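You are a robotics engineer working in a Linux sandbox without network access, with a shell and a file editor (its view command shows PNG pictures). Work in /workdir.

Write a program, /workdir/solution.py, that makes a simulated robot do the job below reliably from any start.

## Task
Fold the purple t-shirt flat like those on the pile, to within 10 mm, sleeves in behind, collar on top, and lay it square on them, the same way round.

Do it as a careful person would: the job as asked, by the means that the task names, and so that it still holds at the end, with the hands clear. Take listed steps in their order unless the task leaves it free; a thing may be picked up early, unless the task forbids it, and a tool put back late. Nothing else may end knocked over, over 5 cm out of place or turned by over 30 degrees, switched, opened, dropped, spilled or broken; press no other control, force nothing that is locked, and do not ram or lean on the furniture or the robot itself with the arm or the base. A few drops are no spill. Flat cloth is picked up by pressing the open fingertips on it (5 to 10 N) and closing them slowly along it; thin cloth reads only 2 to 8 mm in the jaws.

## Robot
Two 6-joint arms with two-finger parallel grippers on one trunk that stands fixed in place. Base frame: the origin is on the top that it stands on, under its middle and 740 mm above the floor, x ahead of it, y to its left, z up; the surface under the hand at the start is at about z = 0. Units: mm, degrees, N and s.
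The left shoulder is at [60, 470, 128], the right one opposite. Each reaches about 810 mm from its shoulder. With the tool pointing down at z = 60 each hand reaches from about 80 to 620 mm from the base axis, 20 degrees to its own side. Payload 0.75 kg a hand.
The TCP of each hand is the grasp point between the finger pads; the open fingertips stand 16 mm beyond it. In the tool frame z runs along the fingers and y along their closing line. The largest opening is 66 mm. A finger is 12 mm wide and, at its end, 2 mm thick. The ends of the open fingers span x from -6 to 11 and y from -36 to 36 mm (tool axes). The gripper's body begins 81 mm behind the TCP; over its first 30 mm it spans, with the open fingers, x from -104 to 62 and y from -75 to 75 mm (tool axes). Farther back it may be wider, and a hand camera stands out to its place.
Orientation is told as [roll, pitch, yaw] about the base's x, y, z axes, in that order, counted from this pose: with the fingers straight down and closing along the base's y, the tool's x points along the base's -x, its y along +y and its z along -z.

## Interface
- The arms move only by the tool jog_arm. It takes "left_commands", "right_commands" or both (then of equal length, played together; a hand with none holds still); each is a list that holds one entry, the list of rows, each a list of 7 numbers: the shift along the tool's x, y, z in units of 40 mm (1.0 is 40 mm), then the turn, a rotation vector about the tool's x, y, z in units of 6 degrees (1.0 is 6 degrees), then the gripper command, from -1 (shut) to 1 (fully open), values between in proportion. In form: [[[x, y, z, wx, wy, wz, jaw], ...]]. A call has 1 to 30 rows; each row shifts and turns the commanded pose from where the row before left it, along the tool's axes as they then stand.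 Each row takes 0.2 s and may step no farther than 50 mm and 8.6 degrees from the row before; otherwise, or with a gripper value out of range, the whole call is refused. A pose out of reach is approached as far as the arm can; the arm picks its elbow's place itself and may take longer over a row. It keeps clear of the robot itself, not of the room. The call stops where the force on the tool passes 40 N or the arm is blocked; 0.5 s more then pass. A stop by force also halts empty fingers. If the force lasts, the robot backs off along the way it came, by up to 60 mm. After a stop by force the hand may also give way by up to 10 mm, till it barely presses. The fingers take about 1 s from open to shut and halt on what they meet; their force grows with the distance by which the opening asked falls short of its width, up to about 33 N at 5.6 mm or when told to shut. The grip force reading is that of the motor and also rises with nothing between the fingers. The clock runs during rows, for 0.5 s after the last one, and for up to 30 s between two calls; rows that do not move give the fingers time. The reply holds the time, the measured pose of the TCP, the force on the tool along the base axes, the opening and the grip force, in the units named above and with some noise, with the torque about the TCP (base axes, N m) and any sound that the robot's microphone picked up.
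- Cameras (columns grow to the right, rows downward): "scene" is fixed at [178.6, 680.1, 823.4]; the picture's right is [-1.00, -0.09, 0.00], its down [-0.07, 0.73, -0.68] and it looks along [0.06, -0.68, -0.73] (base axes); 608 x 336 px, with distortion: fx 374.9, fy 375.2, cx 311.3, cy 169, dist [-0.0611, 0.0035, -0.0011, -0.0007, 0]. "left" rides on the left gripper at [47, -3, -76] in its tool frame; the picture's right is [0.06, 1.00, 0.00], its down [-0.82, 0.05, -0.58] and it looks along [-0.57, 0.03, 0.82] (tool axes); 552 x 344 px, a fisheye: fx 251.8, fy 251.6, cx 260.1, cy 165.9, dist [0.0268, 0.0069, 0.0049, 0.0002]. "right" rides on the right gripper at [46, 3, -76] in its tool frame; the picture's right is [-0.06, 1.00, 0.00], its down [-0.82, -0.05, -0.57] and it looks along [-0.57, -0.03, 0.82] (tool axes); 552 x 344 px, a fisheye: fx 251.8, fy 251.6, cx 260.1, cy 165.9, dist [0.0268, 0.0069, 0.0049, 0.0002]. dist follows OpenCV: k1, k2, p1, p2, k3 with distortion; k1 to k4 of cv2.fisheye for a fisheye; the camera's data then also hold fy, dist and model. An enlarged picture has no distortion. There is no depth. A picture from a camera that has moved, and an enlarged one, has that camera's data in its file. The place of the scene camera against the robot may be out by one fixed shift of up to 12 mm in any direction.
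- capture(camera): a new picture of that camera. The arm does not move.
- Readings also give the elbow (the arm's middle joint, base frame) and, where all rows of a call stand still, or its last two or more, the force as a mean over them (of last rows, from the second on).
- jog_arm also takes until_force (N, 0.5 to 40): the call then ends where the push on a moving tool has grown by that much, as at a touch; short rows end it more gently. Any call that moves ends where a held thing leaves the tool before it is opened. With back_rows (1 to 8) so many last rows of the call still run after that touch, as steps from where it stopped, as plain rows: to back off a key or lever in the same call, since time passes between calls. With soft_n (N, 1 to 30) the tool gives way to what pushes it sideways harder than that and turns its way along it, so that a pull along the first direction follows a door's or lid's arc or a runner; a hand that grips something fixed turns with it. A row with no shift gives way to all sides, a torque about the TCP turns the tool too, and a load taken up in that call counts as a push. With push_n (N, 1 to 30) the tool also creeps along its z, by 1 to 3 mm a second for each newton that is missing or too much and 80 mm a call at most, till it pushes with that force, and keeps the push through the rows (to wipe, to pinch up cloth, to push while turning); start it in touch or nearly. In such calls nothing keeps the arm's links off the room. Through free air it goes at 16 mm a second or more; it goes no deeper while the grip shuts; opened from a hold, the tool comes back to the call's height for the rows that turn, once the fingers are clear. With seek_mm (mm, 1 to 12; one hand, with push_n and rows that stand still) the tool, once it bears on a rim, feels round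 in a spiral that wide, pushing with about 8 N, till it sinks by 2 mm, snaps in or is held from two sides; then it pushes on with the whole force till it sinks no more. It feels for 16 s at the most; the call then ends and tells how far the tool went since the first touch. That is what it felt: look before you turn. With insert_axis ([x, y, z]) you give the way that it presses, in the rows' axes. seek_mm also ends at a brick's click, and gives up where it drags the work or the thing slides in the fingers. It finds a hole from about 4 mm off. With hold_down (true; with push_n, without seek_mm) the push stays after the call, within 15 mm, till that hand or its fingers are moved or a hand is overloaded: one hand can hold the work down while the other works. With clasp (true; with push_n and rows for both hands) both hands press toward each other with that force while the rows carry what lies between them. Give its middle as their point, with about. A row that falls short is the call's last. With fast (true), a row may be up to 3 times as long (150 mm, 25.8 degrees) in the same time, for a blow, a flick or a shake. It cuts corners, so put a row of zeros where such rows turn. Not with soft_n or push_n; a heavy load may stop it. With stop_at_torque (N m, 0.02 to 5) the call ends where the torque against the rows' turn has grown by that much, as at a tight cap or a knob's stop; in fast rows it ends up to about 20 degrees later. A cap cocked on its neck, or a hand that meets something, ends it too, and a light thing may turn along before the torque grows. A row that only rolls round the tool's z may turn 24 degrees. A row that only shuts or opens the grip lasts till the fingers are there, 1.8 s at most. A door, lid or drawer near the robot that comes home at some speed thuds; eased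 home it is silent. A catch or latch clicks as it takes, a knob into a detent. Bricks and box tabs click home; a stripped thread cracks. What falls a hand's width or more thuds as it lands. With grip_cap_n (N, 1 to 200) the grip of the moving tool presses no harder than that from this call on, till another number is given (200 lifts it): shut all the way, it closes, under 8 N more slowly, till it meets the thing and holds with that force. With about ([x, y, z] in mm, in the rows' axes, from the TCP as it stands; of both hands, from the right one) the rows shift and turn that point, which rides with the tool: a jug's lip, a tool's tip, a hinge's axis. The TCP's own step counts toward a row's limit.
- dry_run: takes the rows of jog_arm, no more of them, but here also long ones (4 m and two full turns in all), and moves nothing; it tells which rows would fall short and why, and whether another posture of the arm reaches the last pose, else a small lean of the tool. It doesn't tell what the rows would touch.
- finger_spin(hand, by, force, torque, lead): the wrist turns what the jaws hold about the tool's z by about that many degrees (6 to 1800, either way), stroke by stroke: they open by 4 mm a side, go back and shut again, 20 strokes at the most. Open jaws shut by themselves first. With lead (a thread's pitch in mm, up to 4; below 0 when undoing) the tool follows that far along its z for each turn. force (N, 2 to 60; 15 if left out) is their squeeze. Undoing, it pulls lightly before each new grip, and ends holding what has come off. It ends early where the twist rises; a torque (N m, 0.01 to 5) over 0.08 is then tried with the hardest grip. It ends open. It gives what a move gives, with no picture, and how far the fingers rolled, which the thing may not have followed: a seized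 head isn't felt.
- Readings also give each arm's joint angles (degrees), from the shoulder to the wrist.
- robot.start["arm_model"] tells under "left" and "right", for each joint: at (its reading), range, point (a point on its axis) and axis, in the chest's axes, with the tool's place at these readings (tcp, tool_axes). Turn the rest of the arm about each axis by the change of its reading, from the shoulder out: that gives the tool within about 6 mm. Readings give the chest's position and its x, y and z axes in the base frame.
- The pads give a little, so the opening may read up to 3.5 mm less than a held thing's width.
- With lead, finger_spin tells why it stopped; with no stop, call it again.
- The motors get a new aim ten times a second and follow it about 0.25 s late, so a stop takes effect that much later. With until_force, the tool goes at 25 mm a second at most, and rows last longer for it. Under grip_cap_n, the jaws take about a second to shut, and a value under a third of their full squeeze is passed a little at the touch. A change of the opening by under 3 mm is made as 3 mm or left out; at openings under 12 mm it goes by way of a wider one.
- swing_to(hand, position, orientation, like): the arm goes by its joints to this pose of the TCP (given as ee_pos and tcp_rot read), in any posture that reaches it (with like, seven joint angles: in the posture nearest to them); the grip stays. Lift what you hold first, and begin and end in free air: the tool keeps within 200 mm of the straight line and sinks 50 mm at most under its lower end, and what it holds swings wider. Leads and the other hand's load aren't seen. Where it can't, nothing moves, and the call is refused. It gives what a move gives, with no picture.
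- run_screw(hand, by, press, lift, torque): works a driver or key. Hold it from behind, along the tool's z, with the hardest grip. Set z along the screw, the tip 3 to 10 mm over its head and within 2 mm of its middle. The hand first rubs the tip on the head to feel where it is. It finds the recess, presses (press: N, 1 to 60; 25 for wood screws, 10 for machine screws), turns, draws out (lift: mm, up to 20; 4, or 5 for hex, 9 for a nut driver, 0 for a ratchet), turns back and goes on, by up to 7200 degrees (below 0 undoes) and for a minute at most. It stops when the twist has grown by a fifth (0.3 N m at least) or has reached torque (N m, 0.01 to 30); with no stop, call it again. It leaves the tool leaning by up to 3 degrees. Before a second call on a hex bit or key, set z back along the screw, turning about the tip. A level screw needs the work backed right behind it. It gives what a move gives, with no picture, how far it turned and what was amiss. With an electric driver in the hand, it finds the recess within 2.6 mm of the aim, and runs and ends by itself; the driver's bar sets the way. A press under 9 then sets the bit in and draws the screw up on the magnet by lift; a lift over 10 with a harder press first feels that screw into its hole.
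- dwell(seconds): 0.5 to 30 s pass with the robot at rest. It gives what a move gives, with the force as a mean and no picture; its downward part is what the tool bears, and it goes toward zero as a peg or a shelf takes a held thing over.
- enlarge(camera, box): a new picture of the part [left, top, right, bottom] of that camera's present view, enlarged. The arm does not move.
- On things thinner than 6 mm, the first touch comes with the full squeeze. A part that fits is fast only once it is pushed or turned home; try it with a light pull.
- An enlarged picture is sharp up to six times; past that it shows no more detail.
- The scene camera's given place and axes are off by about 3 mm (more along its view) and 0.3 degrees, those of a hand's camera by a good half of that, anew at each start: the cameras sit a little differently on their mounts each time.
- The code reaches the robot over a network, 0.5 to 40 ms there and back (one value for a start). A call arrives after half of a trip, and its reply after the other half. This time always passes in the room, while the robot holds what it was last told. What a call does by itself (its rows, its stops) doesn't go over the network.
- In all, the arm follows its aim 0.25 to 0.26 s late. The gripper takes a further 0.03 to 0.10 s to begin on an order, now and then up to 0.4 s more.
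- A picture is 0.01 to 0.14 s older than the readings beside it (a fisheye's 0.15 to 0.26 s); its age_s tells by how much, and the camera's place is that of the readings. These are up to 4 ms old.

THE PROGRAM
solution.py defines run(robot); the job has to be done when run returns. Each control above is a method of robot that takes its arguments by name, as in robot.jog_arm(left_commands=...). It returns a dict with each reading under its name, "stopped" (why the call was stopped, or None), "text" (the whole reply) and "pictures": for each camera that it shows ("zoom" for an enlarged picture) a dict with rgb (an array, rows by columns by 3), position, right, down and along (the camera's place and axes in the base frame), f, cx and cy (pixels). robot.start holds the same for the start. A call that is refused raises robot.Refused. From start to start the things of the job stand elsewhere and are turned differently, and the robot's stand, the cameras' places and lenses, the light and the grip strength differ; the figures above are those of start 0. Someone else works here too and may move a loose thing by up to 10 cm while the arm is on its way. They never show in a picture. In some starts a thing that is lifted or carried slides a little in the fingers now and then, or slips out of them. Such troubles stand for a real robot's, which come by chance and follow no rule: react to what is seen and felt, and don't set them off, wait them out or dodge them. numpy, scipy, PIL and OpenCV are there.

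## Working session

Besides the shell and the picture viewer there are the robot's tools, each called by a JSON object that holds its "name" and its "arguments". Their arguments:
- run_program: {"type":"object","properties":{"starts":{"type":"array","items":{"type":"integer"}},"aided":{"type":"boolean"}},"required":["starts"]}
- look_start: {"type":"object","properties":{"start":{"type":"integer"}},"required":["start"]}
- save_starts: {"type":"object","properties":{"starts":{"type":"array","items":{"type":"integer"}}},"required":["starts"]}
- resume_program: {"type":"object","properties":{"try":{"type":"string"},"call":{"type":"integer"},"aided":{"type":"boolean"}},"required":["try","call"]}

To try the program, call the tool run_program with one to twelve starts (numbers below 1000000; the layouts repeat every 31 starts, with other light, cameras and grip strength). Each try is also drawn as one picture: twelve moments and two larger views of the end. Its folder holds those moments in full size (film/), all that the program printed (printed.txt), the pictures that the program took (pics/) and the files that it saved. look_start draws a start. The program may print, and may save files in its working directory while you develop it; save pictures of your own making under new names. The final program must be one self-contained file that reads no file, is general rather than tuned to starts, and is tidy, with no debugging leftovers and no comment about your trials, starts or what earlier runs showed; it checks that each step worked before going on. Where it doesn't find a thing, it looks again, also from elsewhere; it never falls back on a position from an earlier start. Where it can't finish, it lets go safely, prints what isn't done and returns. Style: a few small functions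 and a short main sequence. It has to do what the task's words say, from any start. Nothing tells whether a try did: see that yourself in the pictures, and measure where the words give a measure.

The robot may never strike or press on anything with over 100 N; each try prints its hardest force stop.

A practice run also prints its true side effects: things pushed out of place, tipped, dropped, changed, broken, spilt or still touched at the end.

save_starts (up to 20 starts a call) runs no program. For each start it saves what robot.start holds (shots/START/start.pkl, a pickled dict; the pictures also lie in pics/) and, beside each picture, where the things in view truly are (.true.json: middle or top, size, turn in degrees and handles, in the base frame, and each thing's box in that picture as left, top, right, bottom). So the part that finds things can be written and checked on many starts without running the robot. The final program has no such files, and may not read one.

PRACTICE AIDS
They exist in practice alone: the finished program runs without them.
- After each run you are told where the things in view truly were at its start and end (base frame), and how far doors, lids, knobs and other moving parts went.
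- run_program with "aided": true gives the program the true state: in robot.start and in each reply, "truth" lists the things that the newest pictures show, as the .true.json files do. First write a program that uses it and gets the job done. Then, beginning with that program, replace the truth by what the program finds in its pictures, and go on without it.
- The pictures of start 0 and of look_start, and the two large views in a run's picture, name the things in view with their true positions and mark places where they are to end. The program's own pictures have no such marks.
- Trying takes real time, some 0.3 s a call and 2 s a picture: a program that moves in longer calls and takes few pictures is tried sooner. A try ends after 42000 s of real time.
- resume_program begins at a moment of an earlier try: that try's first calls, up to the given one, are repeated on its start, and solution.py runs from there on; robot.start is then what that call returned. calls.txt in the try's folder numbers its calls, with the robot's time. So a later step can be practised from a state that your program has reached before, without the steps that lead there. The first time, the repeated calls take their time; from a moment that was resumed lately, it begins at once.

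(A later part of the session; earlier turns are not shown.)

```bash
cd /workdir; cat src/core.py
```

```text
"""Unfolds a crumpled t-shirt, folds it like those on the pile and lays it on them."""
import time
from dataclasses import dataclass

import cv2
import numpy as np
from scipy import ndimage
from scipy.optimize import least_squares
from scipy.spatial import ConvexHull, cKDTree
from scipy.spatial.transform import Rotation

HANDS = ("left", "right")
SIDE = {"left": 1, "right": -1}
SHOULDER = {"left": np.array([60.0, 470, 128]), "right": np.array([60.0, -470, 128])}
JOINT_LOW = np.array([-165, -98, 22, -100, 14, -165])
JOINT_HIGH = np.array([165, 65, 170, 100, 120, 165])
HAND_RIM = np.array([[x, s * y, -97] for x, y in ((-104, 0), (-104, 45), (0, 75), (62, 45), (62, 0))
                     for s in (-1, 1)], float)
FAR_LIMIT = 590
OPEN = 66
CELL = 2.0
FOLDED = np.array([189.0, 229])


class Trouble(Exception):
    """A step did not work."""


class Missed(Trouble):
    """A pinch caught nothing."""


# ---------------------------------------------------------------- geometry

def rot(axes, *angles):
    """Turns about moving axes in degrees, as matrices; the angles may be arrays."""
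    result = np.eye(3)
    for axis, angle in zip(axes, angles):
        cross = np.cross(np.eye(3), np.eye(3)["XYZ".index(axis)])
        angle = np.radians(angle)[..., None, None]
        result = result @ (np.eye(3) + np.sin(angle) * cross + (1 - np.cos(angle)) * (cross @ cross))
    return result


def norm(v):
    return np.linalg.norm(v, axis=-1)


def bearing(v):
    return np.degrees(np.arctan2(v[..., 1], v[..., 0]))


def toward(angle):
    return np.stack([np.cos(np.radians(angle)), np.sin(np.radians(angle))], -1)


def wrap(angle, period=360):
    return (angle + period / 2) % period - period / 2


def at_height(xy, z):
    return np.concatenate([xy, np.broadcast_to(z, np.shape(xy)[:-1])[..., None]], -1)


def grid(*axes):
    return np.stack(np.meshgrid(*axes, indexing="ij"), -1).reshape(-1, len(axes)).astype(float)


@dataclass
class Frame:
    """A garment's place on the table: u runs across it to the right, v along it toward the collar."""
    origin: np.ndarray
    angle: float

    def world(self, uv):
        return self.origin + np.asarray(uv) @ toward(np.array([self.angle - 90, self.angle]))

    def local(self, xy):
        return (xy - self.origin) @ toward(np.array([self.angle - 90, self.angle])).T


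def forward(hand, joints):
    """Fingertip position and tool axes at these joint angles."""
    q = np.moveaxis(joints, -1, 0)
    upper, fore = rot("ZY", q[0], q[1]), rot("ZY", q[0], q[1] + q[2] - 90)
    axes = fore @ rot("XYX", *q[3:]) @ rot("Y", 90)
    return SHOULDER[hand] + upper @ [60, 0, 300] + 300 * fore[..., 0] + 216 * axes[..., 2], axes


def inverse(hand, tip, axes):
    """Joint angles for a fingertip pose; a stretched arm where it is out of reach."""
    wrist = tip - 216 * axes[..., 2] - SHOULDER[hand]
    span = norm(wrist)
    rise = np.degrees(np.arcsin(wrist[..., 2] / span))
    upper, fore = (np.degrees(np.arccos(np.clip((a * a + span ** 2 - b * b) / (2 * a * span), -1, 1)))
                   for a, b in ((305.94, 300), (300, 305.94)))
    rest = np.swapaxes(rot("ZY", bearing(wrist), fore - rise), -1, -2) @ axes @ rot("Y", -90)
    arm = np.stack([bearing(wrist), 78.69 - rise - upper, 11.31 + upper + fore], -1)
    return np.concatenate([arm, Rotation.from_matrix(rest).as_euler("XYX", degrees=True)], -1)


def swing(tilt):
    """Turns that tilt downward fingers along these level vectors, in degrees."""
    return Rotation.from_rotvec(at_height(tilt[..., ::-1] * [1, -1], 0), degrees=True).as_matrix()


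def hand_axes(heading, tilt):
    """Tool axes with the jaws closing across `heading`, the fingers tilted along the vectors `tilt`."""
    return swing(tilt) @ rot("Z", heading) @ np.diag([-1.0, 1, -1])


# ---------------------------------------------------------------- arms

class Arms:
    """Moves both arms along joint paths, allowing for the offsets of their joint readings."""

    def __init__(self, robot):
        self.robot, self.reply = robot, robot.start
        self.offset = {hand: np.zeros(6) for hand in HANDS}
        self.command = {hand: self.read(hand) for hand in HANDS}
        self.opening = {hand: OPEN for hand in HANDS}
        self.queue, self.holding = [], set()
        self.pile, self.pile_top = None, 0.0

    def read(self, hand):
        axes = rot("ZYX", *self.reply[hand + "_tcp_rot"][::-1]) @ np.diag([-1.0, 1, -1])
        return inverse(hand, self.reply[hand + "_ee_pos"] + 16 * axes[:, 2], axes)

    def tip(self, hand):
        return forward(hand, self.read(hand) + self.offset[hand])[0]

    def aim(self, hand):
        """Joint angles at the end of all that is planned."""
        return (self.queue[-1][0] if self.queue else self.command)[hand] + self.offset[hand]

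    def holds(self, hand):
        return self.reply[hand + "_finger_gap"] > 0.8

    def over_pile(self, points, margin):
        return (abs(self.pile.local(points[..., :2])) < FOLDED / 2 + margin).all(-1)

    def strain(self, hand, tip, axes, partner=None, room=0):
        """Joint angles for candidate poses, and how far each breaks a joint limit or a clearance."""
        joints = inverse(hand, tip, axes)
        wrist = tip - 216 * axes[:, :, 2]
        cost = abs(joints - np.clip(joints, JOINT_LOW, JOINT_HIGH)).sum(1)
        cost += np.maximum(0, norm(wrist - SHOULDER[hand]) - 603)
        rim = np.asarray(tip)[..., None, :] + HAND_RIM @ np.swapaxes(axes, 1, 2)
        floor = 15 + (self.pile_top * self.over_pile(rim, 15) if self.pile else 0)
        gaps = [rim[..., 2] - floor, FAR_LIMIT - rim[..., 0]]
        elbow, foot = SHOULDER[hand] + rot("ZY", joints[:, 0], joints[:, 1]) @ [60, 0, 300], SHOULDER[hand] - [0, 0, 105]
        forearm, fingers = np.linspace(wrist, elbow, 4, axis=1), (wrist + 208 * axes[:, :, 2])[:, None]
        for part, to_foot, to_mast in ((rim, 143, 52), (fingers, 160, 85), (forearm, 180, 106)):
            gaps.append(norm(part - foot) - to_foot)
            gaps.append(np.hypot(part[..., 0] + 0.42 * np.maximum(0, part[..., 2] - 100), part[..., 1]) - to_mast - room)
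        if partner is not None:
            middle = np.reshape(tip, (-1, 3)).mean(0)
            for part, size in ((rim, 20), (wrist[:, None], 65)):
                gaps.append((part - (middle + partner) / 2) @ (middle - partner) / norm(middle - partner) - size)
        return joints, cost + sum(np.maximum(0, -gap.min(1)) for gap in gaps)

    def plan(self, paths=None, opening=None, step=48.0, rows=1):
        """Queues rows along joint paths {hand: [joints, ...]}, while the jaws go evenly to `opening`."""
        joints, jaws = self.queue[-1] if self.queue else (self.command, self.opening)
        count = max(map(len, paths.values())) if paths else 1
        fine, cost = {}, np.full(count * 12, 1e-6)
        for hand in HANDS:
            path = [np.clip(q, JOINT_LOW, JOINT_HIGH) - self.offset[hand] for q in (paths or {}).get(hand, [])]
            path = np.array([joints[hand], *path])
            fine[hand] = ndimage.map_coordinates(
                path, grid(np.linspace(0, len(path) - 1, len(cost) + 1), range(6)).T, order=1,
                mode="nearest").reshape(-1, 6)
            tips, axes = forward(hand, fine[hand])
            turns = Rotation.from_matrix(np.swapaxes(axes[:-1], 1, 2) @ axes[1:]).magnitude()
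            cost = np.max([cost, norm(np.diff(tips - 16 * axes[..., 2], axis=0)) / step, np.degrees(turns) / 8.2], 0)
        total = np.concatenate([[0], np.cumsum(cost)])
        rows = max(rows, int(np.ceil(total[-1])))
        for part in np.arange(1, rows + 1) / rows:
            self.queue.append((
                {h: np.array([np.interp(part * total[-1], total, q) for q in fine[h].T]) for h in HANDS},
                {h: jaws[h] + part * ((opening or {}).get(h, jaws[h]) - jaws[h]) for h in HANDS}))

    def rows(self, hand, states):
        tips, axes = forward(hand, np.array([self.command[hand]] + [joints[hand] for joints, _ in states]))
        shift = np.einsum("nij,ni->nj", axes[:-1], np.diff(tips - 16 * axes[..., 2], axis=0))
        turn = Rotation.from_matrix(np.swapaxes(axes[:-1], 1, 2) @ axes[1:]).as_rotvec(degrees=True)
        jaws = np.clip([2 * opening[hand] / OPEN - 1 for _, opening in states], -1, 1)
        return np.column_stack([shift / 40, turn / 6, jaws]).tolist()

    def play(self):
        """Runs the queued rows; raises Trouble where the robot ends them early."""
        queue, self.queue = self.queue, []
        for first in range(0, len(queue), 30):
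            states = queue[first:first + 30]
            moving = [h for h in HANDS if any(norm(q[h] - self.command[h]) > 1e-6 or jaws[h] != self.opening[h]
                                              for q, jaws in states)] or HANDS
            self.reply = self.robot.jog_arm(**{hand + "_commands": [self.rows(hand, states)] for hand in moving})
            self.command, self.opening = states[-1]
            if self.reply["stopped"] or "out of reach" in self.reply["text"]:
                self.command = {h: self.read(h) if h in moving else self.command[h] for h in HANDS}
                raise Trouble(self.reply["stopped"] or "a pose was out of reach")

    def others_away(self, paths):
        """These paths, and for each other empty hand one to its resting place."""
        return {h: [np.array([10 * SIDE[h], -25, 100, 0, 100, 0])] for h in HANDS if h not in self.holding} | paths


# ---------------------------------------------------------------- cameras

@dataclass
class Picture:
    hand: str
    joints: np.ndarray
    rgb: np.ndarray


class Eyes:
    """The two hand cameras: choosing views, calibrating the joint offsets, mapping the table."""

    def __init__(self, arms):
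        self.arms, self.lens, self.mount = arms, {}, {}
        self.random = np.random.default_rng(0)
        for hand in HANDS:
            self.lens[hand] = lens = arms.robot.start["pictures"][hand]
            tip, axes = forward(hand, arms.read(hand))
            self.mount[hand] = (axes.T @ (lens["position"] - tip),
                                axes.T @ np.column_stack([lens["right"], lens["down"], lens["along"]]))

    def camera(self, hand, joints):
        tip, axes = forward(hand, joints)
        return tip + axes @ self.mount[hand][0], axes @ self.mount[hand][1]

    def project(self, hand, joints, points, margin=0):
        """Pixels of points, and how well each is seen from above (0 where the fingers hide it)."""
        lens, (place, axes) = self.lens[hand], self.camera(hand, joints)
        sight = points - place[..., None, :]
        local = sight @ axes
        off_axis = norm(local[..., :2]) + 1e-9
        angle = np.arctan2(off_axis, local[..., 2])
        radius = angle * np.polyval([*lens["dist"][::-1], 1], angle ** 2)
        shift = local[..., :2] * (radius / off_axis)[..., None] * [lens["f"], lens["fy"]]
        pixels = shift + [lens["cx"], lens["cy"]]
        across, down = abs(shift[..., 0]), shift[..., 1]
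        clear = ((down < 0.28 * np.clip(across - 90, 0, 130) - 66 - margin)
                 | (across < 0.24 * np.maximum(0, down + 35) + 68 - margin))
        clear &= (norm(shift) < 255 - margin) & (abs(pixels[..., 1] - 171.5) < 169 - margin)
        return pixels, clear * (-sight[..., 2] / norm(sight)).clip(0) ** 2 / norm(sight)

    def views(self, hand, target, heights, count=3000, slant=0.45):
        """Random safe joint angles at which the hand's camera looks toward `target`."""
        draw = lambda low, high: self.random.uniform(low, high, count)
        place, turn = self.mount[hand]
        spread = slant * heights[1] + max(0, norm(target[:2] - SHOULDER[hand][:2]) - 500)
        camera = target + at_height(toward(draw(0, 360)) * draw(0, spread)[:, None], draw(*heights))
        sight = target - camera
        axes = rot("ZYZ", bearing(sight), np.degrees(np.arccos(sight[:, 2] / norm(sight))), draw(-180, 180))
        axes = axes @ rot("XY", draw(-32, 30), draw(-25, 25)) @ turn.T
        tips = camera - axes @ place
        joints, cost = self.arms.strain(hand, tips, axes, room=55)
        return joints[(cost == 0) & (tips[:, 2] > self.arms.pile_top + 110) & (joints[:, 2] > 38) & (joints[:, 2] < 135)]

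    def take(self, hand, views):
        """Pictures from these views, with the other arm out of the way."""
        pictures = []
        for joints in sorted(views, key=lambda q: q[5] * np.sign(views[0][5] - self.arms.aim(hand)[5])):
            self.arms.plan(self.arms.others_away({hand: [joints]}), {hand: OPEN})
            self.arms.plan(rows=2)
            try:
                self.arms.play()
            except (Trouble, self.arms.robot.Refused) as trouble:
                print("A view was left out:", trouble)
                continue
            rgb = self.arms.robot.capture(camera=hand)["pictures"][hand]["rgb"]
            pictures.append(Picture(hand, self.arms.read(hand), rgb))
        return pictures

    def cover(self, hand, points, heights, most=4):
        """Pictures that together show `points` from as nearly above as the arm allows."""
        views = self.views(hand, points.mean(0), heights)
        quality = self.project(hand, views, points, margin=6)[1]
        quality = np.sqrt(quality / quality.max())
        quality[quality < 0.5 * quality.max(0)] = 0
        chosen, have = [], np.zeros(len(points))
        while len(chosen) < most and (not chosen or (have[quality.max(0) > 0] == 0).any()):
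            travel = abs(views - (chosen[-1] if chosen else self.arms.aim(hand))).max(1)
            best = np.argmax(np.maximum(quality - have, 0).sum(1) * (1 - travel / 1500))
            chosen.append(views[best])
            have = np.maximum(have, quality[best])
        return self.take(hand, chosen)

    def view_from(self, hand, points, place):
        """The joint angles that show the most of `points` with the camera nearest to `place`."""
        views = self.views(hand, points.mean(0), (260, 430), 6000, 0.9)
        hidden = (self.project(hand, views, points, margin=6)[1] == 0).mean(1)
        return views[np.argmin(norm((self.camera(hand, views)[0] - place) * [1, 1, 0.4]) + 1000 * hidden)]

    def chart(self, pictures, low, high, height):
        """The pictures laid on the level plane at `height`, without what the pile hides there."""
        shape = ((np.asarray(high) - low) / CELL).astype(int)
        points = at_height(low + CELL * grid(range(shape[0]), range(shape[1])), height)
        rgb, best = np.zeros((*shape, 3), np.uint8), np.zeros(shape)
        for picture in pictures:
            joints = picture.joints + self.arms.offset[picture.hand]
            pixels, quality = self.project(picture.hand, joints, points)
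            if self.arms.pile and height < self.arms.pile_top / 2:
                camera = self.camera(picture.hand, joints)[0]
                for part in np.linspace(0, self.arms.pile_top / camera[2], 4):
                    quality[self.arms.over_pile(points + part * (camera - points), 9)] = 0
            better = quality.reshape(shape) > best
            laid = cv2.remap(picture.rgb, pixels.reshape(*shape, 2).astype(np.float32), None, cv2.INTER_LINEAR)
            rgb[better], best[better] = laid[better], quality.reshape(shape)[better]
        return Chart(np.asarray(low), rgb, best > 0)

    def sight_print(self, hand, mark):
        """Joint angles and pixels of the print's marks, from a variety of wrist postures."""
        views = self.views(hand, mark, (260, 540), 12000)
        ring = mark + at_height(85 * toward(np.arange(0, 360, 45)), 0)
        pixels, quality = self.project(hand, views, ring, margin=12)
        good = quality.min(1) > 0.45 * quality.min(1).max()
        views, traits = views[good], np.column_stack([views[good], pixels[good].mean(1) / 3])
        chosen = [0]
        while len(chosen) < 10:
            chosen.append(np.argmax(cKDTree(traits[chosen]).query(traits)[0]))
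        return self.sightings(self.take(hand, views[chosen]), mark)

    def sightings(self, pictures, mark):
        found = [(picture, self.chart([picture], mark[:2] - 200, mark[:2] + 200, mark[2]).marks()) for picture in pictures]
        return [(p.joints, self.project(p.hand, p.joints + self.arms.offset[p.hand], at_height(marks, mark[2]))[0])
                for p, marks in found if marks is not None]

    def find_print(self, pictures, mark):
        """The three marks of the print near `mark`, in space, from one hand's pictures; or None."""
        hand, sightings = pictures[0].hand, self.sightings(pictures, mark)
        if len(sightings) < 2:
            return None
        joints, pixels = map(np.array, zip(*sightings))
        misfit = lambda x: (self.project(hand, joints + self.arms.offset[hand], x.reshape(3, 3))[0] - pixels).ravel()
        return least_squares(misfit, np.tile(mark, 3), loss="soft_l1").x.reshape(3, 3)

    def section(self, pictures, middle, height):
        """The points round `middle` on the level plane at `height` that all pictures show as cloth."""
        charts = [self.chart([picture], middle - 220, middle + 220, height) for picture in pictures]
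        inside = np.all([chart.cloth | ~chart.seen for chart in charts], 0) & (sum(chart.seen for chart in charts) > 1)
        inside = ndimage.binary_opening(inside)
        return charts[0].xy[inside & largest(ndimage.binary_dilation(inside, iterations=12))]

    def calibrate(self, mark):
        """Fits joint offsets and camera mounts to views of the print near `mark`; gives its three marks."""
        sightings = {hand: [] for hand in HANDS}
        for hand in HANDS * 3:
            if len(sightings[hand]) < 7:
                sightings[hand] += self.sight_print(hand, mark)
        if min(map(len, sightings.values())) < 5:
            raise Trouble("the print on the pile was not seen often enough")
        spread = np.tile([1.2, 0.5, 0.5, 4, 4, 4, 0.2, 0.2, 0.2, 1, 1, 1], 2)
        mounts = dict(self.mount)

        def misfit(x):
            errors = []
            for hand, values in zip(HANDS, (x[9:] * spread).reshape(2, 12)):
                self.arms.offset[hand] = values[:6]
                self.mount[hand] = mounts[hand][0] + values[9:], mounts[hand][1] @ rot("XYZ", *values[6:9])
                joints, pixels = map(np.array, zip(*sightings[hand]))
                errors += [self.project(hand, joints + values[:6], x[:9].reshape(3, 3))[0] - pixels]
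            return np.append(np.concatenate(errors) / 0.6, x[9:])

        rough = least_squares(misfit, np.append(np.tile(mark, 3), np.zeros(24)))
        fit = least_squares(misfit, rough.x, loss="soft_l1")
        if np.percentile(abs(misfit(fit.x)[:-24]), 85) > 3.5:
            self.arms.offset, self.mount = {hand: np.zeros(6) for hand in HANDS}, mounts
            raise Trouble("the views of the pile do not agree")
        print("CAL", list(map(len, sightings.values())), np.percentile(abs(fit.fun[:-24]), 85).round(2), fit.x[:9], self.arms.offset)  # DBG
        return fit.x[:9].reshape(3, 3)


@dataclass
class Chart:
    """A top view of the table; rows run along x, columns along y."""
    corner: np.ndarray
    rgb: np.ndarray
    seen: np.ndarray

    def __post_init__(self):
        red, green, blue = np.moveaxis(cv2.GaussianBlur(self.rgb.astype(np.float32), (0, 0), 0.7), -1, 0)
        total = red + green + blue + 20
        self.green = green
        self.purple = self.seen & (blue - green > 0.04 * total) & (red - green > 0.02 * total)
        self.cloth = ndimage.binary_fill_holes(self.purple)
        self.yellow = self.seen & self.cloth & (green - blue > 0.07 * total)
        self.xy = self.corner + CELL * np.stack(np.indices(self.seen.shape), -1)

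    def at(self, layer, points):
        cells = np.moveaxis(points - self.corner, -1, 0) / CELL
        return ndimage.map_coordinates(layer.astype(np.float32), cells, order=0)

    def note(self):
        """Middle of the largest yellow print on purple cloth, or None."""
        spot = self.yellow & largest(ndimage.binary_dilation(self.yellow, iterations=4))
        return self.xy[spot].mean(0) if spot.sum() > 80 else None

    def marks(self):
        """The note's middle and a point in the left and the right half of the lettering, or None."""
        note = self.note()
        if note is None:
            return None
        top = ndimage.binary_fill_holes(ndimage.binary_closing(self.purple, iterations=6))
        top = ndimage.binary_erosion(top, iterations=2) & (norm(self.xy - note) < 125)
        ink = top * np.maximum(0, self.green / np.median(self.green[top]) - 1.4)
        yellow = ndimage.binary_propagation(self.yellow & (ink > 0), mask=ink > 0.1)
        white = largest(ndimage.binary_dilation((ink > 0.3) & ~yellow, iterations=5)) & ~yellow & (ink > 0)
        if min(yellow.sum(), white.sum()) < 80 or not self.seen[ndimage.binary_dilation(yellow | white)].all():
            return None
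        note, middle = (np.average(self.xy[part], 0, ink[part]) for part in (yellow, white))
        variance, axes = np.linalg.eigh(np.cov(self.xy[white].T, aweights=ink[white]))
        half = axes[:, 1] * np.sqrt(variance[1]) * np.sign(np.linalg.det([axes[:, 1], note - middle]))
        return np.array([note, middle - half, middle + half]) if variance[0] < 64 and 33 < norm(half) < 48 else None


def largest(mask):
    labels, _ = ndimage.label(mask)
    return labels == 1 + np.argmax(np.bincount(labels.ravel(), minlength=2)[1:])


# ---------------------------------------------------------------- the shirt

HALF_PATTERN = np.array([[157, 0], [157, 255], [195, 240], [247, 322], [157, 380], [62, 418], [53, 435], [22, 425]], float)
PATTERN = np.concatenate([HALF_PATTERN, HALF_PATTERN[::-1] * [-1, 1]])


def trace(polygon, spacing):
    """Evenly spaced points round a counter-clockwise polygon, and the bearings of its outward normals."""
    closed = np.vstack([polygon, polygon[:1]])
    along = np.concatenate([[0], np.cumsum(norm(np.diff(closed, axis=0)))])
    points = np.column_stack([np.interp(np.arange(0, along[-1], spacing), along, c) for c in closed.T])
    return points, bearing(np.roll(points, -1, 0) - np.roll(points, 1, 0)) - 90


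OUTLINE, OUTLINE_NORMALS = trace(PATTERN, 6)
NECK = OUTLINE[:, 1] > 412
SHOULDERS = (OUTLINE[:, 1] > 385) & ~NECK
HEM = OUTLINE[:, 1] < 1
SIDES = (OUTLINE[:, 1] < 220) & ~HEM
SLEEVES = abs(OUTLINE[:, 0]) > 175


def shape_terms(uv):
    """The terms by which the pattern may shift, shear and bend at these places."""
    u, v = np.moveaxis((np.asarray(uv) - [0, 220]) / 200, -1, 0)
    return np.stack([np.ones_like(u), u, v, u * v, v * v], -1)


class Shirt:
    """The shirt as one chart shows it: its edge, and the place where its pattern fits that best."""

    def __init__(self, chart, before=None):
        self.chart, self.mask, self.drawn_from = chart, largest(ndimage.binary_opening(chart.cloth)), None
        self.area = self.mask.sum() * CELL ** 2
        if self.area < 8000:
            raise Trouble("the shirt is not in view")
        self.points = chart.xy[self.mask]
        contour = cv2.findContours(self.mask.astype(np.uint8), cv2.RETR_EXTERNAL, cv2.CHAIN_APPROX_NONE)[0][0]
        edge = ndimage.gaussian_filter1d(chart.corner + CELL * contour[:, 0, ::-1], 1.2, axis=0, mode="wrap")
        self.edge, self.normals = trace(edge, 4)
        self.tree = cKDTree(self.edge)
        if before:
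            self.frame, self.warp = before.frame, before.warp
            self.fits = self.match(self.frame, self.warp, 14)[0]
        else:
            self.frame, self.warp, self.fits = max(map(self.refine, self.guesses()), key=lambda fit: fit[2] @ (1 + NECK))

    def guesses(self):
        peaks = []
        for angle in range(0, 360, 3):
            own, seen = np.nonzero(abs(wrap(OUTLINE_NORMALS[:, None] + angle - 90 - self.normals)) < 20)
            origins = self.edge[seen] - Frame(np.zeros(2), angle).world(OUTLINE)[own]
            votes, *bins = np.histogram2d(*origins.T, [np.arange(-900, 1300, 8)] * 2, weights=1.0 + NECK[own])
            votes = cv2.GaussianBlur(votes, (3, 3), 0.8)
            cell = np.unravel_index(votes.argmax(), votes.shape)
            peaks.append((votes.max(), Frame(bins[0][list(cell)] + 4.0, angle)))
        return [frame for _, frame in sorted(peaks, key=lambda peak: -peak[0])[:12]]

    def match(self, frame, warp, reach):
        """Which points of the pattern lie within reach of the edge, the edge's normals there and how far off it is."""
        points = frame.world(OUTLINE) + shape_terms(OUTLINE) @ warp
        distance, near = self.tree.query(points)
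        fits = (distance < reach) & (abs(wrap(OUTLINE_NORMALS + frame.angle - 90 - self.normals[near])) < 35)
        normals = toward(self.normals[near][fits])
        return fits, normals, ((self.edge[near] - points)[fits] * normals).sum(1)

    def refine(self, frame):
        """Draws the pattern onto the edge, letting it give a little; tells which of its points get there."""
        warp, stiffness = np.zeros((5, 2)), np.diag(np.repeat([0.02, 0.4, 0.4, 1.2, 1.2], 2))
        for reach in (14, 18, 18, 18, 16, 14, 12, 10, 8, 8):
            fits, normals, errors = self.match(frame, warp, reach)
            slope = (shape_terms(OUTLINE[fits])[:, :, None] * normals[:, None]).reshape(-1, 10)
            errors += slope @ warp.ravel()
            warp = np.linalg.solve(slope.T @ slope + stiffness, slope.T @ errors).reshape(5, 2)
        return frame, warp, fits

    def place(self, uv):
        """Where these places of the pattern lie on the table."""
        return self.frame.world(uv) + shape_terms(uv) @ self.warp

    def course(self, start, end):
        return bearing(self.place(end) - self.place(start))

    def covered(self, us, vs):
        """Those of these places of the pattern on which cloth lies."""
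        places = grid(us, vs)
        places = places[self.chart.at(self.mask, self.place(places)) > 0]
        if len(places) == 0:
            raise Trouble("the shirt is not where it lay")
        return places

    def reach(self, side, vs):
        """How far the cloth reaches out to that side at these places along the pattern."""
        return np.array([side * self.covered(side * np.arange(270), [v])[-1, 0] for v in vs])

    def fit(self, part, side=0):
        """The share of that part of the pattern (on that side) which lies on the edge."""
        return self.fits[part & (OUTLINE[:, 0] * side >= 0)].mean()

    def face_up(self):
        chest = norm(self.chart.xy[self.chart.yellow & self.mask] - self.place([0, 318])) < 55
        return chest.sum() > 100
```

```bash
cd /workdir; cat src/hands.py
```

```text
# ---------------------------------------------------------------- handling cloth

@dataclass
class Move:
    """One hand pinches at `grip`, closing along the bearing `line`, and follows `path`.

    The rows of the path are x, y, z and the turn about the upright. With `anchored`, one finger
    stays at `grip` and the other comes to it from along `line`; with a `slant` it comes in under the first.
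    """
    grip: np.ndarray
    line: float
    path: np.ndarray
    opening: float = 42
    anchored: bool = True
    slack: float = 0.3
    lean: tuple = (0, 0)
    level: float = 0
    slant: float = 0

    def middle(self, line):
        """The place between the open fingertips, if they stand along that bearing."""
        half, (out, up) = self.anchored * self.opening / 2, toward(self.slant)
        return at_height(self.grip + half * out * toward(line), half * up)


def contact(axes):
    """How far along the tool's x the part of a fingertip lies that meets a level surface."""
    return np.clip(2.5 - 40 * axes[..., 2, 0], -5, 10)


def spaced(path):
    """The path without its first point, cut into short steps; its fourth column is an angle."""
    path = np.array(path, float)
    counts = np.ceil(norm(np.diff(path[:, :4], axis=0) * [1, 1, 1, 4]) / 70 + 1e-6).astype(int)
    return np.concatenate([np.linspace(a, b, n + 1)[1:] for a, b, n in zip(path, path[1:], counts)])


class Hands:
    """Pinches cloth, carries it and lets it go."""
    PINCHES = grid(range(-60, 61, 6), range(-42, 49, 3), (-8, 0, 8))
    CARRIES = grid((-60, -25, 0, 25, 60), range(-104, 105, 8), range(-104, 105, 8))

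    def __init__(self, arms):
        self.arms, self.heading, self.contact = arms, {}, {}

    def pinch_pose(self, hand, move, heading, partner):
        """The best heading near `heading` and its tool axes for this pinch, and what they cost."""
        turn, tilt, cant = self.PINCHES.T
        axes = hand_axes(heading + turn, tilt[:, None] * toward(heading + turn) + cant[:, None] * toward(heading + turn + 90))
        axes = swing(-move.slant * toward(move.line + turn)) @ axes
        cost = abs(turn) / move.slack + 0.7 * abs(tilt) + 3 * abs(cant)
        middle = move.middle(move.line)
        cost += 1000 * (move.level < self.arms.pile_top / 2 and self.arms.over_pile(middle, move.opening / 2 + 10))
        for point in (at_height(move.grip, move.level - 7), middle + [0, 0, move.level + 35]):
            tips = point - contact(axes)[:, None] * axes[:, :, 0]
            joints, strain = self.arms.strain(hand, tips, axes, None if partner is None else point + partner)
            cost += 20 * strain + np.maximum(0, 45 - joints[:, 2]) + 0.03 * abs(joints[:, 5])
        best = cost.argmin()
        return heading + turn[best], axes[best], cost[best]

    def trail(self, hand, joints, heading, path, lean=(0, 0), partners=None, held=0):
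        """Joint angles along a path, as upright (or at last as leaning) as the arm allows, and their cost."""
        turn, tilt = self.CARRIES[:, 0], self.CARRIES[:, 1:]
        trail, total = [joints], 0
        for index, point in enumerate(path):
            axes = hand_axes(heading + point[3] + turn, tilt)
            tips = point[:3] - held * axes[:, :, 0]
            options, strain = self.arms.strain(hand, tips, axes, None if partners is None else partners[index, :3])
            cost = norm(tilt - np.multiply(lean, (index + 1) / len(path))) + 2 * abs(turn) + 20 * strain
            cost += np.maximum(0, 45 - options[:, 2])
            travel = norm(options - trail[-1])
            jump = 5 * np.maximum(0, travel - 65)
            best = np.argmin(cost + jump + 0.004 * travel ** 2)
            total += cost[best] / len(path) + 20 * strain[best] + jump[best] + 0.0004 * travel[best] ** 2
            trail.append(options[best])
        return trail[1:], total

    def prepare(self, moves):
        """For each hand the pinch (middle, tool axes), the path's joint angles and its first heading; and the cost of all."""
        plans, total = {}, 0
        for hand, move in moves.items():
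            other = next((moves[h] for h in moves if h != hand), None)
            options = []
            for side in (-90, 90):
                heading, axes, cost = self.pinch_pose(hand, move, move.line + side, other and at_height(other.grip - move.grip, 0))
                trail, more = self.trail(hand, inverse(hand, at_height(move.grip, move.level), axes), move.line + side,
                                         move.path, move.lean, other and other.path, contact(axes))
                options.append((cost + more, move.middle(heading - side), axes, trail, move.line + side))
            cost, *plans[hand] = min(options, key=lambda option: option[0])
            total += cost
        return plans, total

    def touch(self, moves):
        """Sets the open fingertips on the cloth for these moves {hand: Move}.

        Gives their plans, and a function from a hand and a place to joint angles that press there.
        """
        plans, cost = self.prepare(moves)
        print("touch", round(cost), {h: (m.grip.round(), round(m.line), np.round(m.path[-1]), plans[h][2][-1].round()) for h, m in moves.items()})  # DBG
        if cost > 900:
            raise Trouble("the cloth is out of reach")
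        arms = self.arms
        corner = {h: contact(plans[h][1]) * plans[h][1][:, 0] for h in moves}
        pose = lambda hand, point, z: inverse(hand, point + [0, 0, z] - corner[hand], plans[hand][1])
        hover = {h: pose(h, plans[h][0], moves[h].level + 35) for h in moves}
        centre = np.mean([move.grip for move in moves.values()], 0)
        apart = {h: 60 * (moves[h].grip - centre) / (1 + norm(moves[h].grip - centre)) for h in moves}
        arms.plan(arms.others_away({h: [self.shifted(h, hover[h], [*apart[h], 110])] for h in moves}),
                  {h: moves[h].opening for h in moves})
        arms.plan({h: [self.shifted(h, hover[h], [0, 0, 50])] for h in moves})
        arms.plan({h: [hover[h]] for h in moves}, step=30)
        arms.play()
        lag = {h: arms.command[h] - arms.read(h) for h in moves}
        arms.plan({h: [pose(h, plans[h][0], moves[h].level + 3) + lag[h]] for h in moves}, step=12)
        try:
            arms.play()
        except Trouble as trouble:
            print("The cloth is thick here:", trouble)
        print("lag", {h: (arms.tip(h) + corner[h] - plans[h][0] - [0, 0, moves[h].level + 3]).round(1) for h in moves})  # DBG
        depth = {h: max(moves[h].level, (arms.tip(h) + corner[h] - plans[h][0])[2] - 6) - norm(moves[h].grip - SHOULDER[h][:2]) / 70 for h in moves}
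        return plans, lambda hand, point: pose(hand, point, depth[hand]) + lag[hand]

    def pinch(self, moves):
        """Takes hold for these moves {hand: Move}; gives their joint paths."""
        arms = self.arms
        plans, pressing = self.touch(moves)
        arms.plan({h: [pressing(h, plans[h][0])] for h in moves})
        anchored = any(move.anchored for move in moves.values())
        arms.plan({h: [pressing(h, at_height(moves[h].grip, 0))] for h in moves}, dict.fromkeys(moves, 0), rows=6 if anchored else 1)
        arms.plan(rows=1)
        try:
            arms.play()
        except Trouble as trouble:
            print("The cloth is thick here:", trouble)
            arms.plan(opening=dict.fromkeys(moves, 0))
            arms.play()
        snap("pinch", *moves)  # DBG
        arms.holding |= set(moves)
        self.heading |= {h: plans[h][3] for h in moves}
        self.contact |= {h: contact(plans[h][1]) for h in moves}
        if not all(map(arms.holds, moves)):
            raise Missed("the pinch caught nothing")
        return {h: plans[h][2] for h in moves}

    def slide(self, hand, start, end):
        """Presses the open fingertips on the cloth at `start` and draws it along the table to `end`."""
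        move = Move(start, bearing(end - start) + 90, np.array([[*end, 40, 0]]), opening=60, anchored=False)
        pressing = self.touch({hand: move})[1]
        for point in (start, end):
            self.arms.plan({hand: [pressing(hand, at_height(point, 2))]}, step=15)
        self.arms.plan(rows=1)
        self.rise([hand])

    def carry(self, moves, step=48):
        self.run(self.pinch(moves), {h: moves[h].path for h in moves}, step)

    def follow(self, paths, step=48, lean=(0, 0)):
        """Carries what is held on along these paths {hand: rows of x, y, z, turn}."""
        partner = lambda hand: next((paths[h] for h in paths if h != hand), None)
        self.run({h: self.trail(h, self.arms.aim(h), self.heading[h], paths[h], lean, partner(h), self.contact[h])[0]
                  for h in paths}, paths, step)

    def run(self, trails, paths, step=48):
        self.heading |= {h: self.heading[h] + paths[h][-1][3] for h in paths}
        self.arms.plan(trails, step=step)
        self.arms.play()
        self.check()

    def check(self):
        if not all(self.arms.holds(hand) for hand in self.arms.holding):
            raise Trouble("the cloth is not in the jaws")

    def shifted(self, hand, joints, shift):
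        """Joint angles with the fingertips shifted, leaning otherwise only where the arm needs it."""
        tip, axes = forward(hand, joints)
        same, strain = self.arms.strain(hand, tip + shift, axes[None])
        if strain[0] == 0:
            return same[0]
        lean = np.degrees(np.arccos(min(1, -axes[2, 2]))) * toward(bearing(axes[:, 2]))
        heading = bearing((hand_axes(0, lean).T @ axes)[:, 1] * [-1, 1, 1]) - 90
        return self.trail(hand, joints, heading, [np.append(tip + shift, 0)], lean)[0][0]

    def release(self, direction, stroke=0, exact=False):
        """Opens the jaws toward that bearing, strokes the cloth flat by that much and rises."""
        arms = self.arms
        hands, arms.holding = sorted(arms.holding), set()
        snap("held", *hands)  # DBG
        if exact:
            arms.plan({h: [arms.aim(h) + arms.command[h] - arms.read(h)] for h in hands}, rows=2)
        for shift, rows in ((13, 3), (1 + stroke, 1)):
            arms.plan({h: [self.shifted(h, arms.aim(h), at_height(shift * toward(direction), 0))] for h in hands},
                      dict.fromkeys(hands, 30), step=20, rows=rows)
        self.rise(hands)

    def rise(self, hands):
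        for height in (45, 80):
            self.arms.plan({h: [self.shifted(h, self.arms.aim(h), [0, 0, height])] for h in hands})
        self.arms.play()
```

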